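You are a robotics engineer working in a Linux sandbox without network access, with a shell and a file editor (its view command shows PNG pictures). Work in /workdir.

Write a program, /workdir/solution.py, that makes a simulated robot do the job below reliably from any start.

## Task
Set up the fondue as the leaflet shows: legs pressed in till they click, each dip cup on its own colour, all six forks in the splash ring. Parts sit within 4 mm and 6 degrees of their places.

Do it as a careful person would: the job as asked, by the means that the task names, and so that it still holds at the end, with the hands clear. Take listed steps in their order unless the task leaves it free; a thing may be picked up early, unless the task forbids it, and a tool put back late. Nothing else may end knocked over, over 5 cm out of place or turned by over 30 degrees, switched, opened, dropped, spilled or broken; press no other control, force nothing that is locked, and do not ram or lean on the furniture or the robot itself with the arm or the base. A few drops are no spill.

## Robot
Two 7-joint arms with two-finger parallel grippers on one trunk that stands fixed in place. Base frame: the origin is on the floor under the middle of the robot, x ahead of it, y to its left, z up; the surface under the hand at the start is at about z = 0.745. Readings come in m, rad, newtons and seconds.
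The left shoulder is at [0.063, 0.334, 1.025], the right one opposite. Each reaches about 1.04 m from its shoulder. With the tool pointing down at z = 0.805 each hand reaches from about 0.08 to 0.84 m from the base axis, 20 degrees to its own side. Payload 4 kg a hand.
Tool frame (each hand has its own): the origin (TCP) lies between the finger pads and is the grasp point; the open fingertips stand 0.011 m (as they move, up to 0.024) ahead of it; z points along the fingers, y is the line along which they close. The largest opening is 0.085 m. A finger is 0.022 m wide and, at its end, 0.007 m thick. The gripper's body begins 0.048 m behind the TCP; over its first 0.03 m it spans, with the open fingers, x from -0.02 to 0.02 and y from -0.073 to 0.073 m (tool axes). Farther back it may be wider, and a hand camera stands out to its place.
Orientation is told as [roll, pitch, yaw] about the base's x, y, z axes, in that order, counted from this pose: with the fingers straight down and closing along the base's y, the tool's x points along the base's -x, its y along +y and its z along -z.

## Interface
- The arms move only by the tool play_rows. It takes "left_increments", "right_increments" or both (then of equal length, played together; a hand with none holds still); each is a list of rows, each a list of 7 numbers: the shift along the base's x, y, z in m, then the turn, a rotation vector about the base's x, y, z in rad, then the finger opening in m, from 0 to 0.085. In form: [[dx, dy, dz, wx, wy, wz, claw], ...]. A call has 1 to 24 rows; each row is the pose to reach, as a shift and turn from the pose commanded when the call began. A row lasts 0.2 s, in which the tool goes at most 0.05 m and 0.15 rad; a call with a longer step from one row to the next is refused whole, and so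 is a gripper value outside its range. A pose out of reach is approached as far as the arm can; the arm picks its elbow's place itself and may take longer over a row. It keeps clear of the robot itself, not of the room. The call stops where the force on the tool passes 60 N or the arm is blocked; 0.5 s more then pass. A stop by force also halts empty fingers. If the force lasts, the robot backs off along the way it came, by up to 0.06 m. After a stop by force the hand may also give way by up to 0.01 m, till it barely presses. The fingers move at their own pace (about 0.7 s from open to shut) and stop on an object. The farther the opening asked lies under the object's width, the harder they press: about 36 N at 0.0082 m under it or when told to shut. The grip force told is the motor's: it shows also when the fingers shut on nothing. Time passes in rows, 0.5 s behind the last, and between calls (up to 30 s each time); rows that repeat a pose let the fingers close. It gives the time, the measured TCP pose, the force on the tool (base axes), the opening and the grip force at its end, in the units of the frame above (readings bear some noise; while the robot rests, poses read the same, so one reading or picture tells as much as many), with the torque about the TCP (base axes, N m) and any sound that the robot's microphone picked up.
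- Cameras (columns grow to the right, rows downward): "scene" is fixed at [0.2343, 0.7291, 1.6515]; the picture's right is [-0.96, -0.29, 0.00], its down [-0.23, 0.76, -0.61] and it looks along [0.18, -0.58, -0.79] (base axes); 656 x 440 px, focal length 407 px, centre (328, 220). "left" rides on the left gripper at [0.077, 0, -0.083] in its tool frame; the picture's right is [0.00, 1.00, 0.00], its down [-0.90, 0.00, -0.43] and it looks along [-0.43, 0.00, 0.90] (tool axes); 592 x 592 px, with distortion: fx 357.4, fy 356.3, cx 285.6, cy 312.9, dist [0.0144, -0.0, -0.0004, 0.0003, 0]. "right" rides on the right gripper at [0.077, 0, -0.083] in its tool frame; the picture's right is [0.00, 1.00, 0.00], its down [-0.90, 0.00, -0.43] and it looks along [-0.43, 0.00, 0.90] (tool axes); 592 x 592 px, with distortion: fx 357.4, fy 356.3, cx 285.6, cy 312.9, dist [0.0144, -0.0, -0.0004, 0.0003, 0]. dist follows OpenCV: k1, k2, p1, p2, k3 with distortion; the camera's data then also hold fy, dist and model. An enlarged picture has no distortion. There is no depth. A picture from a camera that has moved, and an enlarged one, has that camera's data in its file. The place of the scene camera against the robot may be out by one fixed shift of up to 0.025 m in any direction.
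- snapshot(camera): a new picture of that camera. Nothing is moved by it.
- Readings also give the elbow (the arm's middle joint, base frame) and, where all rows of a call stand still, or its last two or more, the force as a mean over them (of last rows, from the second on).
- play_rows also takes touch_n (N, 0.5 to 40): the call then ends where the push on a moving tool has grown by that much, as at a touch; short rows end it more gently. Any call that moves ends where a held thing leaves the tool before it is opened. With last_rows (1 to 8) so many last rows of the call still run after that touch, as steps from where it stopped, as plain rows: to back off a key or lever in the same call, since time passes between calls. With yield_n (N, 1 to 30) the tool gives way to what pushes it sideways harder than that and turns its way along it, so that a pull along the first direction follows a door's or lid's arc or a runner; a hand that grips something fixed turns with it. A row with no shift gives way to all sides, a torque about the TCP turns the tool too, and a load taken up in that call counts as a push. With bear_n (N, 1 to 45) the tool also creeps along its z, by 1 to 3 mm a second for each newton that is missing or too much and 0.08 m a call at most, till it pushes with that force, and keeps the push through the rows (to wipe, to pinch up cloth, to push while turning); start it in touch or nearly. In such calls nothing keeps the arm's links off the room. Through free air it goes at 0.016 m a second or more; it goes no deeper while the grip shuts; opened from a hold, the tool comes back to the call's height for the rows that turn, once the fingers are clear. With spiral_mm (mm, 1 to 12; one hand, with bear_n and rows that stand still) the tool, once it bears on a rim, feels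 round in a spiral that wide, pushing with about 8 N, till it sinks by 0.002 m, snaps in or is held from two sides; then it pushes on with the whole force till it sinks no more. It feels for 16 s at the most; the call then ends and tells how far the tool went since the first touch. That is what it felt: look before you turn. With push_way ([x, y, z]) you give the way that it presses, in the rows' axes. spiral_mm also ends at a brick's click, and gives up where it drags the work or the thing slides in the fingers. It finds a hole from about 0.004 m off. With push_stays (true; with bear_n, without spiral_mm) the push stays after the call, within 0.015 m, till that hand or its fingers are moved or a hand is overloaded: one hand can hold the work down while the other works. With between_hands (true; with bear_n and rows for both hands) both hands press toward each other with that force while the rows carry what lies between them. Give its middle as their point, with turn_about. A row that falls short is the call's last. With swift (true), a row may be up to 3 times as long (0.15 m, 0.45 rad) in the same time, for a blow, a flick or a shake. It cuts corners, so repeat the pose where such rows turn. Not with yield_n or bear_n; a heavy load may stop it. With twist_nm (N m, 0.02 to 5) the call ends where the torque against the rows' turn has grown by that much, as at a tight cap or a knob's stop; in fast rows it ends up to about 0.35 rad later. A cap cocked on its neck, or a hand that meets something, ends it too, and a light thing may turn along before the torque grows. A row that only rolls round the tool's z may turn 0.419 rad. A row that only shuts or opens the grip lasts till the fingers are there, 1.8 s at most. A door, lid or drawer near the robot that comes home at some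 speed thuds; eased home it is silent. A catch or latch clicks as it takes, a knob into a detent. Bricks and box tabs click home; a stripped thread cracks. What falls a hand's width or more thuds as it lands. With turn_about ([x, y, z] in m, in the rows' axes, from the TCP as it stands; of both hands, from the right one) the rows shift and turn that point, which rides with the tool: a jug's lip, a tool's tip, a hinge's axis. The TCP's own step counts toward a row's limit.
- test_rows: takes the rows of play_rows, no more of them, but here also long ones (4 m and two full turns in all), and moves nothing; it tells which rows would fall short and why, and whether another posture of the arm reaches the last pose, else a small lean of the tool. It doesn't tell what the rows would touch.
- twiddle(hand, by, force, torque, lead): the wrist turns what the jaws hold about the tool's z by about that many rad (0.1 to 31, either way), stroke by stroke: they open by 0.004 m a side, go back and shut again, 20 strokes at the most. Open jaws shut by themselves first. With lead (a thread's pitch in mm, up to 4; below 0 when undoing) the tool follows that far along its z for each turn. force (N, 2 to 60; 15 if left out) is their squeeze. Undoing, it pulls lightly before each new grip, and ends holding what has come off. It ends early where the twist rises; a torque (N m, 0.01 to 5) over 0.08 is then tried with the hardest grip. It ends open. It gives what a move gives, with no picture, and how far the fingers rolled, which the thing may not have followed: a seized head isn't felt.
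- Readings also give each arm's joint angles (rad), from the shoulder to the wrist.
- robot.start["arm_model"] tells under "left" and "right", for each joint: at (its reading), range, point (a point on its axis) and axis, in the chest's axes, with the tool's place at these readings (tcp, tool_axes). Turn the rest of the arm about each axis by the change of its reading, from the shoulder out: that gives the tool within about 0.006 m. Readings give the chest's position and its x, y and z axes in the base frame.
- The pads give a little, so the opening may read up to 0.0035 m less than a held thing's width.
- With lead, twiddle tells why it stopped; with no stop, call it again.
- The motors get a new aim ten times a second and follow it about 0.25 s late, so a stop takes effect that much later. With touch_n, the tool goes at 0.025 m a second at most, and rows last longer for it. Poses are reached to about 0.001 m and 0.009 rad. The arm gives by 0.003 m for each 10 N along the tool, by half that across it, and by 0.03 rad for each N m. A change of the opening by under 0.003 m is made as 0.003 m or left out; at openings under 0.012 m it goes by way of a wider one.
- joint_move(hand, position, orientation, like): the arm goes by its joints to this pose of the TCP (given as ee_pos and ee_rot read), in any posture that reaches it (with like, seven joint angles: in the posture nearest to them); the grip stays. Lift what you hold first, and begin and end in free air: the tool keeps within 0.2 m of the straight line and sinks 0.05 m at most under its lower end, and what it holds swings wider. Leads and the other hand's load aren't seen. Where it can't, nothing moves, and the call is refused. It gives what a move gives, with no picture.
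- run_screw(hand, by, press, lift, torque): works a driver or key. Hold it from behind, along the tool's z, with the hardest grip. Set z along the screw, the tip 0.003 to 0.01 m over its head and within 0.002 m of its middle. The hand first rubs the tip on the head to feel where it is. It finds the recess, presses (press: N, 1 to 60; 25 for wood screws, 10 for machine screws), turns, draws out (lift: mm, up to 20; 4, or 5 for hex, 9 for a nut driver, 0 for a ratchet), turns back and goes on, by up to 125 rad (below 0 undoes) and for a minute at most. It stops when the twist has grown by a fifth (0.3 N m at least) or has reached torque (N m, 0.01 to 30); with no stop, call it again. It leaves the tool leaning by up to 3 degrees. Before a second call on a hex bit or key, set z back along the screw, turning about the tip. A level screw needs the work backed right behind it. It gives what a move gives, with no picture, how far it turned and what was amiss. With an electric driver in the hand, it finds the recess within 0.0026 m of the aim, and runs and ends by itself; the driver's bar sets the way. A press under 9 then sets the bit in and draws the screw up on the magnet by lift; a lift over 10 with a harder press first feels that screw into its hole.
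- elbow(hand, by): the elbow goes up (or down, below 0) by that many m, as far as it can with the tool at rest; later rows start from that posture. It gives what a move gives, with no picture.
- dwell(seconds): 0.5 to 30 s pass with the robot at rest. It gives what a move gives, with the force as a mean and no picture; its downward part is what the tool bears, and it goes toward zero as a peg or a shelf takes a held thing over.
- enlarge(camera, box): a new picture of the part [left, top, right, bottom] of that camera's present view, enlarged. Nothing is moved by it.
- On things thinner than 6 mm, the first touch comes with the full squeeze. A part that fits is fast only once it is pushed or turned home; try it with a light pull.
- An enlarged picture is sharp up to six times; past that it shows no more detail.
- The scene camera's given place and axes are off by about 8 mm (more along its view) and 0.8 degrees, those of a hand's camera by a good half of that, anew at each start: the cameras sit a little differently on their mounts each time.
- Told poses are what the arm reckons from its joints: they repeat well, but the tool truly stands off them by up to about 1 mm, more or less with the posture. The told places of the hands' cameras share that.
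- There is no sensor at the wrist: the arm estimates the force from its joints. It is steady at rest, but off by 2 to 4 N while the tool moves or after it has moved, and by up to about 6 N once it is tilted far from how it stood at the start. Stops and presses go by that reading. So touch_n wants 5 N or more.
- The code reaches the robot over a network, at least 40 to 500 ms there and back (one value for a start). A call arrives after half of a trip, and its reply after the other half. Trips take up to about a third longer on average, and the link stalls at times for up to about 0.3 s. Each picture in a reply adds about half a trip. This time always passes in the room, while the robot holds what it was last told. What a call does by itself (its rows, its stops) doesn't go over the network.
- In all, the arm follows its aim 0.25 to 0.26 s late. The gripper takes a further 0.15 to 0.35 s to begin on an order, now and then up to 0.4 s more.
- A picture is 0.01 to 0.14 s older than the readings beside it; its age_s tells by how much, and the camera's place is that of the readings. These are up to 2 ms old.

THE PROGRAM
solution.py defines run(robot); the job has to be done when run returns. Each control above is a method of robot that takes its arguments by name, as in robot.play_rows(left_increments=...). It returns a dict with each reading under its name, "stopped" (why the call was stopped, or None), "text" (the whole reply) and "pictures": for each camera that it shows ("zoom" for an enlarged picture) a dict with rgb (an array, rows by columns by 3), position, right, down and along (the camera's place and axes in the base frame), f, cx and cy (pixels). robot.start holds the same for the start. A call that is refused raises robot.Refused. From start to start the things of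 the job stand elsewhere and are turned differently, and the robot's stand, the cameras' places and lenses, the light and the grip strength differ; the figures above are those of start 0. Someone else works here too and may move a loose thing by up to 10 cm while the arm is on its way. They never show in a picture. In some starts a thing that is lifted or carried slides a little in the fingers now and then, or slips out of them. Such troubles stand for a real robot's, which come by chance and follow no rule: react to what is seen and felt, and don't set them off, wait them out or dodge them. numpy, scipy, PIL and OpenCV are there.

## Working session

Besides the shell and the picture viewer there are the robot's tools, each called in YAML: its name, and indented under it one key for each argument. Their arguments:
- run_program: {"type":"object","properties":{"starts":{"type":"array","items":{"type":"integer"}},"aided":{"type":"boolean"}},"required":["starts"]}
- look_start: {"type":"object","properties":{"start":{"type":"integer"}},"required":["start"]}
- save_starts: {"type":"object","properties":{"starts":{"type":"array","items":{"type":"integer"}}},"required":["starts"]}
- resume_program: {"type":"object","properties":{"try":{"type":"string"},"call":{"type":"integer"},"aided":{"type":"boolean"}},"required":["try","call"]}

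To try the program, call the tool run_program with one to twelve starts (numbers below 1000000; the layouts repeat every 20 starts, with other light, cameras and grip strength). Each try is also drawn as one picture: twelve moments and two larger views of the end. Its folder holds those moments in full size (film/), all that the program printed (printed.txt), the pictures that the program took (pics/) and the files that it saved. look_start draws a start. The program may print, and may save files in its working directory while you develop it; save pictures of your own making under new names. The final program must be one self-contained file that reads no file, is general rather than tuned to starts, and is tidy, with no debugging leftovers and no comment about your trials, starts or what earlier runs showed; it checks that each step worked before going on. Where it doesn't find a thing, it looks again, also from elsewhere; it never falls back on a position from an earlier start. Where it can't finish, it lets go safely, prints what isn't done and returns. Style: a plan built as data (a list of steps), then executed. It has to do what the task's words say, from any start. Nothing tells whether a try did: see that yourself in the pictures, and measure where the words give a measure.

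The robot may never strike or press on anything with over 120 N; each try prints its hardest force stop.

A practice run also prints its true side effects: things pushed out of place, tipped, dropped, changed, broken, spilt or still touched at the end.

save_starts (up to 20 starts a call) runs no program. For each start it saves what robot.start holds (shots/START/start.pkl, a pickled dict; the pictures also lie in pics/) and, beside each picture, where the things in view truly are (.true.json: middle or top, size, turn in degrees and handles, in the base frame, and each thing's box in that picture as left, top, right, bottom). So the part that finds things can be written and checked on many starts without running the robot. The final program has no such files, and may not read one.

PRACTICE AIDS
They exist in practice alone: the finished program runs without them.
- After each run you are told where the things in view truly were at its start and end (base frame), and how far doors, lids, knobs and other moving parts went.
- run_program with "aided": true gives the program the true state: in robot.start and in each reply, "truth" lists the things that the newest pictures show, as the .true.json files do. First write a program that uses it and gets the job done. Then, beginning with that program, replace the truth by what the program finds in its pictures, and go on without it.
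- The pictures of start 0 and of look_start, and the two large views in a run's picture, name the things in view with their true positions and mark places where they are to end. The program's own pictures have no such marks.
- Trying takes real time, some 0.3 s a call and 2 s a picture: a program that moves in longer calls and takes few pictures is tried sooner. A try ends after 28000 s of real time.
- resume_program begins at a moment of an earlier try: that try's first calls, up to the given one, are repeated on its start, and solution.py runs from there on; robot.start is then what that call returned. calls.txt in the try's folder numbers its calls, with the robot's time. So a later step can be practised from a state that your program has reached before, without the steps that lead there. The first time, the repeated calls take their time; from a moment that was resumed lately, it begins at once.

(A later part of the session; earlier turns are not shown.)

View /tmp/a.png

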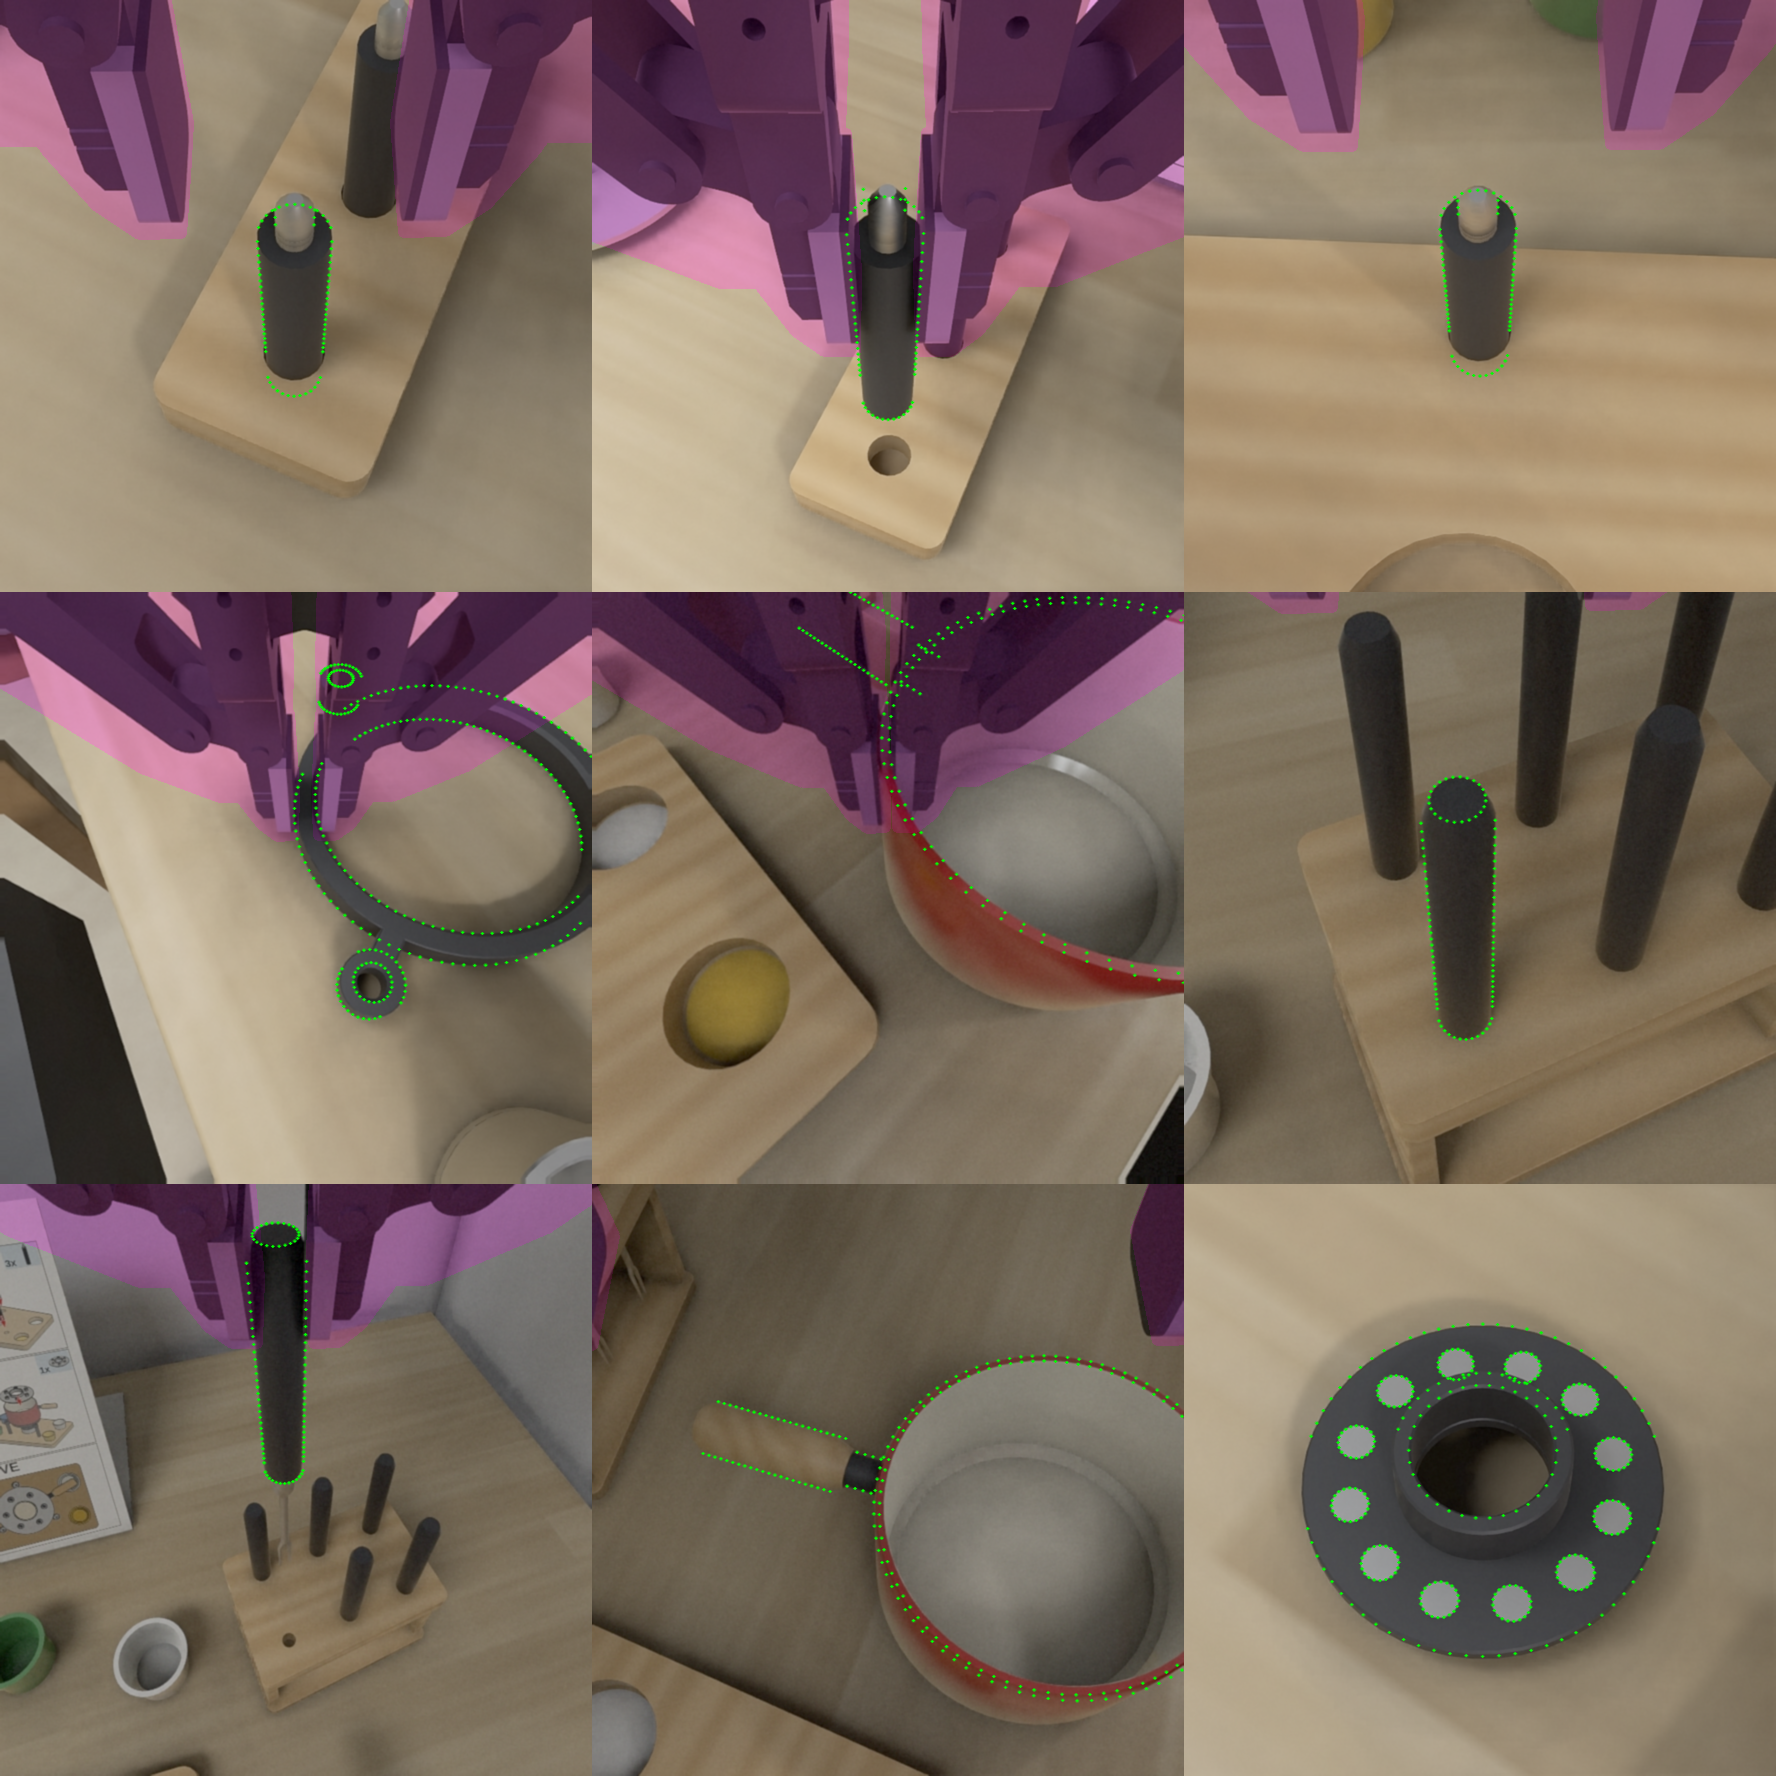

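```bash
cd /workdir; ls; ls dev runs; cat dev/p1_base.py
```

```text
dev
pics
runs
shots
solution.py
start0
dev:
geo0.py
meas.py
mot0.py
mot1.py
mount0.pkl
p1_base.py
p2_parts.py
p3_see.py
sheet.py
tv.py
vis0.py

runs:
002_start0
003_start0
004_start6
005_start6
006_start0
007_start0
"""Set up the fondue set as its leaflet shows.

The hand cameras are first calibrated on the board and the table is surveyed. Each part
is then found by fitting its known edges to the pictures, measured again in the hand,
lowered into its seat by feel and checked by eye.
"""
from dataclasses import dataclass, field

import cv2
import numpy as np
from scipy.ndimage import maximum_filter
from scipy.spatial.transform import Rotation

MM = 0.001
DEG = np.pi / 180
UP = np.array([0.0, 0.0, 1.0])
TABLE = 0.745


class Failed(Exception):
    """A step did not work out."""


# ---------------------------------------------------------------- poses (4 x 4 matrices)

def frame(position=(0, 0, 0), axes=np.eye(3)):
    pose = np.eye(4)
    pose[:3, :3], pose[:3, 3] = axes, position
    return pose


def turn(vector):
    return Rotation.from_rotvec(vector).as_matrix()


def upright(x, y, z, yaw=0.0):
    c, s = np.cos(yaw), np.sin(yaw)
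    return frame((x, y, z), [[c, -s, 0], [s, c, 0], [0, 0, 1]])


def raised(pose, height):
    return frame((0, 0, height)) @ pose


def carry(pose, points):
    return np.asarray(points) @ pose[:3, :3].T + pose[:3, 3]


def inverse(pose):
    return frame(-pose[:3, :3].T @ pose[:3, 3], pose[:3, :3].T)


def nudge(pose, change, pivot):
    """Shift a pose by change[:3] and turn it by change[3:] about the pivot frame's origin and axes."""
    return pivot @ frame(change[:3], turn(change[3:])) @ inverse(pivot) @ pose


def difference(pose, start):
    """The shift and the rotation vector that lead from start to pose."""
    return pose[:3, 3] - start[:3, 3], Rotation.from_matrix(pose[:3, :3] @ start[:3, :3].T).as_rotvec()


def gap(a, b):
    return np.linalg.norm(a[:2, 3] - b[:2, 3])


def yaw_of(pose):
    return np.arctan2(pose[1, 0], pose[0, 0])


def tilt_of(pose):
    return np.arccos(np.clip(pose[2, 2], -1, 1))


def wrap(angle, period=2 * np.pi):
    return (angle + period / 2) % period - period / 2


def unit(vectors):
    return vectors / np.maximum(np.linalg.norm(vectors, axis=-1, keepdims=True), 1e-12)


def around(count, radius, first=0.0):
    angles = first + 2 * np.pi * np.arange(count) / count
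    return list(zip(radius * np.cos(angles), radius * np.sin(angles)))


# ---------------------------------------------------------------- the hand

FINGERS_DOWN = np.diag([-1.0, 1.0, -1.0])
CAMERA = frame((0.077, 0, -0.083), unit(np.array([[0, 1, 0], [-0.903, 0, -0.43], [-0.43, 0, 0.903]])).T)
WIDEST = 0.085


def hand_axes(yaw, lean=0.0):
    """Fingers down, turned by yaw, then leant about their closing line toward the camera's side."""
    return turn(yaw * UP) @ turn((0, -lean, 0)) @ FINGERS_DOWN


def fingertip(opening):
    """How far the fingertips stand ahead of the TCP: they swing on links."""
    link = 0.0575
    return link * np.sqrt(1 - (opening / 2 / link - 0.1) ** 2) - 0.0332


def finger_blocks(opening):
    """Convex blocks round the two fingers and their links, as points in the tool frame."""
    pad, tip = opening / 2, fingertip(opening)
    finger = [(0.011, pad, pad + 0.007, tip), (0.011, pad, pad + 0.012, tip - 0.008),
              (0.011, pad, pad + 0.016, tip - 0.022), (0.011, pad, pad + 0.019, tip - 0.038)]
    links = [(0.014, pad + 0.006, pad + 0.022, tip - 0.028), (0.020, pad, pad + 0.036, tip - 0.048),
             (0.020, 0.004, 0.070, -0.066)]
    return [np.array([(sx * x, side * y, z) for x, inner, outer, z in slices
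                      for y in (inner, outer) for sx in (-1, 0, 1)])
            for slices in (finger, links) for side in (-1, 1)]


def hand_points(opening):
    """Points on the outside of the fingers, the gripper's body and the camera."""
    body = [(x, y, -0.08) for x, y in around(8, 0.045)]
    camera = [(x, y, z) for x, z in ((0.058, -0.072), (0.092, -0.062), (0.105, -0.09)) for y in (-0.02, 0, 0.02)]
    return np.vstack(finger_blocks(opening) + [body, camera])
```

```bash
cd /workdir; cat dev/p2_parts.py; cat dev/p3_see.py
```

```text
# ---------------------------------------------------------------- the parts

WHOLE, NEAR, FAR = "whole", "near", "far"


@dataclass
class Shape:
    """The edges by which a thing is seen, in mm, in its own frame (origin under its axis)."""
    circles: list = field(default_factory=list)  # x, y, z, radius, the half that shows
    rods: list = field(default_factory=list)     # one end, other end, radius
    lines: list = field(default_factory=list)    # one end, other end

    def outline(self, eyes, density=1.0):
        """Edge points and their directions (eyes x points x 3) as seen from each of the eyes."""
        eyes = np.atleast_2d(eyes) / MM
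        points, ways = [], []
        for x, y, z, radius, half in self.circles:
            count = max(6, int(density * min(16 + 1.6 * radius, 90) * (1 if half == WHOLE else 0.5)))
            bearing = np.arctan2(eyes[:, 1] - y, eyes[:, 0] - x)[:, None] + (np.pi if half == FAR else 0)
            spread = np.pi * (1 - 1 / count) if half == WHOLE else 1.3
            angles = bearing + np.linspace(-spread, spread, count)
            cos, sin = np.cos(angles), np.sin(angles)
            points.append(np.stack([x + radius * cos, y + radius * sin, z + 0 * cos], -1))
            ways.append(np.stack([-sin, cos, 0 * cos], -1))
        for start, end, radius in self.rods + [(*line, 0) for line in self.lines]:
            axis = np.subtract(end, start)
            count = max(3, int(density * min(np.linalg.norm(axis) / 2.5, 30)))
            middle = np.linspace(start, end, count)
            side = radius * unit(np.cross(axis, eyes - start))[:, None]
            for sign in (-1, 1) if radius else (1,):
                points.append(middle + sign * side)
                ways.append(np.broadcast_to(unit(axis), points[-1].shape))
        return np.concatenate(points, 1) * MM, np.concatenate(ways, 1)


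@dataclass(frozen=True, eq=False)
class Kind:
    """A kind of part. Lengths are in mm, in the part's own frame."""
    shape: Shape
    bulk: list               # upright cylinders that enclose it: x, y, radius, bottom, top
    folds: int = 0           # in how many turns about its axis it looks the same; 0 if round
    skin: tuple = (0, 0)     # radius and height of a circle that shows its colour
    width: float = 0         # across the grip
    grip: tuple = (0, 0)     # the lowest and highest level that the pads cover
    wall: float = 0          # radius of the wall that is pinched; 0 if it is taken across its middle
    bearings: tuple = tuple(range(0, 360, 15))  # where a finger may stand, in degrees
    entry: float = 13        # how far it sinks into its seat

    @property
    def top(self):
        return max(cylinder[4] for cylinder in self.bulk) * MM

    @property
    def radius(self):
        return max(np.hypot(x, y) + radius for x, y, radius, _, _ in self.bulk) * MM

    def blocks(self):
        return [MM * np.array([(x + dx, y + dy, z) for dx, dy in around(16, radius) for z in (bottom, top)])
                for x, y, radius, bottom, top in self.bulk]


def rims(*circles):
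    return [(0, 0, z, radius, half) for z, radius, half in circles]


BOARD_TOP = 21
CUP_SEATS = [(122, 50), (-122, 50), (122, -50), (-122, -50)]
LEG_SEATS = around(3, 76, 90 * DEG)
SLEEVES = around(6, 46)
HOLLOWS = [(0, 0, 29.7)] + [(x, y, 22.7) for x, y in CUP_SEATS] + [(x, y, 7.3) for x, y in LEG_SEATS]

HOLLOW = Shape(rims((BOARD_TOP, 22.7, WHOLE)))
BOARD = Kind(
    Shape([(x, y, BOARD_TOP, radius, WHOLE) for x, y, radius in HOLLOWS],
          lines=[((-148, y, BOARD_TOP), (148, y, BOARD_TOP)) for y in (-98, 98)]
          + [((x, -86, BOARD_TOP), (x, 86, BOARD_TOP)) for x in (-160, 160)]),
    bulk=[(x, y, 30, 0, BOARD_TOP) for x in np.linspace(-134, 134, 9) for y in np.linspace(-72, 72, 5)], folds=1)
BURNER = Kind(
    Shape(rims((33.7, 28.7, WHOLE), (33.7, 26.5, WHOLE))),
    bulk=[(0, 0, 29, 0, 34)], skin=(27.6, 33.7), width=58, grip=(18, 34))
REGULATOR = Kind(
    Shape(rims((10, 29, FAR), (8, 29, NEAR), (20.6, 11.4, WHOLE), (20.6, 13.6, FAR))
          + [(x, y, 10.1, 2.95, WHOLE) for x, y in around(12, 21.6)]),
    bulk=[(0, 0, 29, 0, 10), (0, 0, 14, 10, 21)], folds=12, skin=(27, 10), width=28, grip=(11.8, 21), entry=7)
LEG = Kind(
    Shape(rims((69, 7, FAR), (1.5, 7, NEAR)), rods=[((0, 0, 14), (0, 0, 67), 7), ((0, 0, 73), (0, 0, 78), 3.5)]),
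    bulk=[(0, 0, 7, 0, 82)], skin=(0, 45), width=14, grip=(40, 69), entry=10)
CUP = Kind(
    Shape(rims((40.2, 26.95, WHOLE), (40.2, 23.45, WHOLE))),
    bulk=[(0, 0, 27, 0, 40)], skin=(25.2, 40.2), width=54, grip=(25, 40))
POT_RING = Kind(
    Shape(rims((11.2, 60.1, FAR), (0.5, 60.1, NEAR), (0, 52, FAR), (9.8, 52, NEAR))
          + [(x, y, z, radius, half) for x, y in LEG_SEATS
             for z, radius, half in ((11.3, 9.5, FAR), (0, 9.5, NEAR), (11.3, 5.6, WHOLE))]),
    bulk=[(0, 0, 60, 0, 12)] + [(x, y, 9.5, 0, 12) for x, y in LEG_SEATS], folds=3, skin=(57, 11.3),
    width=8.5, grip=(2, 12), wall=56, bearings=tuple(lug + off for lug in (90, 210, 330) for off in (35, 60, 85)))
POT = Kind(
    Shape(rims((84.3, 65, WHOLE), (85, 67, WHOLE)), rods=[((86, 0, 68), (141, 0, 68), 11), ((70, 0, 68), (80, 0, 68), 7)]),
    bulk=[(0, 0, 67, 0, 85)] + [(x, 0, 13, 57, 79) for x in range(80, 140, 14)], folds=1, skin=(66, 84.7),
    width=3.5, grip=(53, 85), wall=65.5, bearings=tuple(range(30, 331, 15)), entry=8)
SPLASH_RING = Kind(
    Shape(rims((10, 68, WHOLE), (22.8, 25.75, WHOLE), (22.8, 28.3, FAR))
          + [(x, y, z, radius, WHOLE) for x, y in SLEEVES for z, radius in ((17.2, 4.5), (18.7, 5.9))]),
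    bulk=[(0, 0, 68, 0, 10), (0, 0, 29, 10, 23)], folds=6, skin=(60, 10), width=57, grip=(12, 23),
    bearings=tuple(range(30, 360, 60)), entry=8)
FORK = Kind(
    Shape(rims((170, 5.2, WHOLE), (80, 7, NEAR)), rods=[((0, 0, 83), (0, 0, 163), 7)]),
    bulk=[(0, 0, 7, 70, 170), (0, 0, 3, 0, 70)], skin=(0, 130), width=14, grip=(143, 170), entry=78)


# ---------------------------------------------------------------- seeing

def told_camera(picture):
    left, _, right = np.linalg.svd(np.array([picture["right"], picture["down"], picture["along"]]).T)
    return frame(picture["position"], left @ right)


class View:
    """A picture from a hand's camera, with the pose of that hand."""

    def __init__(self, picture, tool, mount, opening):
        self.tool, self.mount = tool, mount
        self.focal = np.array([picture["f"], picture.get("fy", picture["f"])])
        self.centre = np.array([picture["cx"], picture["cy"]])
        image = picture["rgb"].astype(np.float32)
        self.size = image.shape[1::-1]
        if "dist" in picture:
            lens = np.array([[self.focal[0], 0, self.centre[0]], [0, self.focal[1], self.centre[1]], [0, 0, 1]])
            maps = cv2.initUndistortRectifyMap(lens, np.asarray(picture["dist"]), None, lens, self.size, cv2.CV_32FC1)
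            image = cv2.remap(image, *maps, cv2.INTER_CUBIC, borderMode=cv2.BORDER_REPLICATE)
        self.image = cv2.GaussianBlur(image, (0, 0), 0.7)
        self.faint = 2.0 + 0.035 * float(np.percentile(self.image, 70))
        self.slopes = {}
        self.clear = np.ones(image.shape[:2], np.float32)
        self.hide([carry(tool, block) for block in finger_blocks(opening)])

    @property
    def camera(self):
        return self.tool @ self.mount

    def project(self, points, pose=np.eye(4)):
        seen = carry(inverse(self.camera) @ pose, points)
        return self.centre + self.focal * seen[..., :2] / np.maximum(seen[..., 2:], 0.01)

    def pixel_size(self, point):
        return max(carry(inverse(self.camera), point)[2], 0.05) / self.focal[0]

    def hide(self, blocks):
        """Leave out what lies behind these convex blocks."""
        for block in blocks:
            hull = cv2.convexHull(np.clip(self.project(block), -9999, 9999).astype(np.int32))
            cv2.fillConvexPoly(self.clear, hull, 0)
            cv2.polylines(self.clear, [hull], True, 0, 7)

    @staticmethod
    def sample(image, pixels):
        pixels = np.atleast_3d(pixels.T).T.astype(np.float32) if pixels.ndim < 3 else pixels.astype(np.float32)
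        return cv2.remap(image, pixels, None, cv2.INTER_LINEAR)

    def shows(self, pixels):
        return self.sample(self.clear, pixels.reshape(1, -1, 2)).reshape(pixels.shape[:-1]) > 0.99

    def colours(self, points):
        """The colours at those of the points that are in sight."""
        pixels = self.project(points).reshape(-1, 2)
        return self.sample(self.image, pixels[None])[0][self.shows(pixels)]

    def slope(self, blur):
        """The direction of the edges as a doubled angle, of length near 1 where they are plain."""
        if blur not in self.slopes:
            smooth = cv2.GaussianBlur(self.image, (0, 0), blur)
            scale = 2.5 * np.hypot(blur, 1) / 8
            dx, dy = (cv2.Sobel(smooth, cv2.CV_32F, *order, scale=scale) for order in ((1, 0), (0, 1)))
            xx, yy, xy = (dx * dx).mean(2), (dy * dy).mean(2), (dx * dy).mean(2)
            self.slopes[blur] = np.dstack([yy - xx, -2 * xy]) / (xx + yy + (2 * self.faint) ** 2)[..., None]
        return self.slopes[blur]

    def match(self, shape, poses, slack, density=0.5):
        """How well the shape's edges lie on edges of the picture, and how much of it shows, at each pose."""
        poses = (inverse(self.camera) @ poses).astype(np.float32)
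        depth = np.clip(np.median(poses[:, 2, 3]), 0.08, 0.6)
        slope = self.slope(max(0.5, round(2 * slack * self.focal[0] / depth) / 2))
        slope = np.dstack([slope * self.clear[..., None], self.clear])
        score, share = np.zeros((2, len(poses)))
        for first in range(0, len(poses), 2000):
            chunk = slice(first, first + 2000)
            axes, origins = poses[chunk, :3, :3].transpose(0, 2, 1), poses[chunk, None, :3, 3]
            points, ways = shape.outline(-(origins @ poses[chunk, :3, :3])[:, 0], density)
            points, ways = points.astype(np.float32) @ axes + origins, ways.astype(np.float32) @ axes
            rays = points[..., :2] / np.maximum(points[..., 2:], 0.01)
            du, dv = np.moveaxis(ways[..., :2] - rays * ways[..., 2:], -1, 0)
            found = self.sample(slope, self.centre + self.focal * rays)
            agree = (found[..., 0] * (du * du - dv * dv) + found[..., 1] * 2 * du * dv) / (du * du + dv * dv + 1e-9)
            score[chunk], share[chunk] = agree.mean(1), found[..., 2].mean(1)
        return score, share

    def edges(self, shape, pose, reach):
        """Look for an edge across each point of the shape's outline, within reach (m) of it.

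        Gives the points in sight, the edges' pixels and normals, and which of them are plain.
        """
        points, ways = (part[0] for part in shape.outline(carry(inverse(pose), self.camera[:3, 3])))
        pixels = self.project(points, pose)
        along = unit(self.project(points + 1e-4 * ways, pose) - pixels)
        across = along[:, ::-1] * (1, -1)
        span = np.ceil(2 * max(1.0, reach / self.pixel_size(carry(pose, points.mean(0))))) / 2
        steps = np.arange(-span - 1, span + 1.1, 0.5)
        line = pixels[:, None] + across[:, None] * steps[:, None]
        profile = np.mean([self.sample(self.image, line + side * along[:, None]) for side in (-1.2, 0, 1.2)], 0)
        change = np.sqrt(np.mean((profile[:, 2:] - profile[:, :-2]) ** 2, 2))
        before, middle, after = change[:, :-2], change[:, 1:-1], change[:, 2:]
        peaks = middle * (middle >= before) * (middle >= after) / (1 + (steps[2:-2] / span) ** 2)
        rows, best = np.arange(len(points)), peaks.argmax(1)
        before, middle, after = before[rows, best], middle[rows, best], after[rows, best]
        offset = steps[best + 2] + 0.25 * (before - after) / np.minimum(before - 2 * middle + after, -1e-6)
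        plain = (peaks[rows, best] > 0) & (middle > 0.3 * self.faint)
        shown = self.shows(line[:, [0, -1]]).all(1)
        return points[shown], (pixels + across * offset[:, None])[shown], across[shown], plain[shown]


def matches(views, shape, poses, slack, density=0.5):
    """The mean agreement over all that the views show of the shape, at each pose."""
    score, share = np.sum([view.match(shape, poses, slack, density) for view in views], 0)
    return score / np.maximum(share, 0.6)


def adjust(views, shape, pose_at, spread, reaches):
    """Find the numbers x that lay the shape, at pose_at(x), on the edges in the views.

    spread tells how far from zero each number is expected to lie. Gives x and the share of
    the outline in sight that lies on an edge.
    """
    x, spread = np.zeros(len(spread)), np.asarray(spread, float)
    for reach in reaches:
        pose = pose_at(x)
        sights = [(view, *view.edges(shape, pose, reach)) for view in views]
        if sum(plain.sum() for *_, plain in sights) < 12:
            return x, 0.0
        fine = np.concatenate([np.full(plain.sum(), max(0.35, 0.25 * reach / view.pixel_size(pose[:3, 3])))
                               for view, *_, plain in sights])

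        def misses(x):
            pose = pose_at(x)
            return np.concatenate([((view.project(points, pose) - found) * across).sum(1)[plain]
                                   for view, points, found, across, plain in sights]) / fine

        start, miss = x, misses(x)
        slopes = np.array([(misses(x + 1e-5 * step) - miss) * 1e5 for step in np.eye(len(x))]).T * spread
        for _ in range(6):
            weighted = slopes.T * 0.25 / (1 + (miss + slopes @ ((x - start) / spread)) ** 2)
            x = start - spread * np.linalg.solve(weighted @ slopes + np.eye(len(x)), weighted @ miss + start / spread)
    return x, float((np.abs(misses(x)) < 2).sum() / max(sum(len(plain) for *_, plain in sights), 30))


def fit(views, shape, pose, spread, pivot=None, reaches=(1.2 * MM, 0.7 * MM, 0.4 * MM, 0.4 * MM)):
    """Refine a pose by shifts and turns in the pivot frame. Gives it with its support."""
    pivot = frame(pose[:3, 3]) if pivot is None else pivot
    change, support = adjust(views, shape, lambda x: nudge(pose, x, pivot), spread, reaches)
    return nudge(pose, change, pivot), support


def variants(pose, pivot, spans, steps):
    """The pose nudged by every point of a grid: plus and minus spans, in steps."""
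    ticks = [step * np.arange(-round(span / step), round(span / step) + 1) for span, step in zip(spans, steps)]
    changes = np.stack(np.meshgrid(*ticks, indexing="ij"), -1).reshape(-1, 6)
    moves = np.tile(np.eye(4), (len(changes), 1, 1))
    moves[:, :3, :3], moves[:, :3, 3] = turn(changes[:, 3:]), changes[:, :3]
    return pivot @ moves @ (inverse(pivot) @ pose)


def best_near(views, shape, pose, spans, steps, pivot=None):
    poses = variants(pose, frame(pose[:3, 3]) if pivot is None else pivot, spans, steps)
    scores = matches(views, shape, poses, 0.6 * steps[0])
    return poses[scores.argmax()], scores.max()


def slide_to(views, shape, pose, span, step):
    return best_near(views, shape, pose, (span, span, 0, 0, 0, 0), (step, step, 1, 1, 1, 1))


def turn_to(views, kind, pose, span, slack):
    return best_near(views, kind.shape, pose, (0, 0, 0, 0, 0, span), (slack, 1, 1, 1, 1, slack / kind.radius))


def likely_places(views, shape, box, level, count):
    """The upright poses in the box (x0, x1, y0, y1) where a round shape matches best."""
    step = 3 * MM
    x, y = np.meshgrid(np.arange(box[0], box[1], step), np.arange(box[2], box[3], step), indexing="ij")
    poses = np.tile(upright(0, 0, level), (x.size, 1, 1))
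    poses[:, 0, 3], poses[:, 1, 3] = x.ravel(), y.ravel()
    score, share = np.zeros((2, x.size))
    middle = shape.outline(UP)[0].mean((0, 1))
    for view in views:
        places = poses[:, :3, 3] + middle
        pixels = view.project(places)
        steep = unit(view.camera[:3, 3] - places)[:, 2] > 0.55
        near = steep & (np.abs(pixels - np.divide(view.size, 2)) < np.multiply(view.size, 0.52)).all(1)
        if near.any():
            more, shown = view.match(shape, poses[near], 0.5 * step, 0.3)
            score[near] += more
            share[near] += shown
    score = (score / (share + 0.3)).reshape(x.shape)
    peaks = np.flatnonzero((score == maximum_filter(score, 9)) & (score > 0.1))
    return poses[peaks[np.argsort(-score.ravel()[peaks])[:count]]]
```

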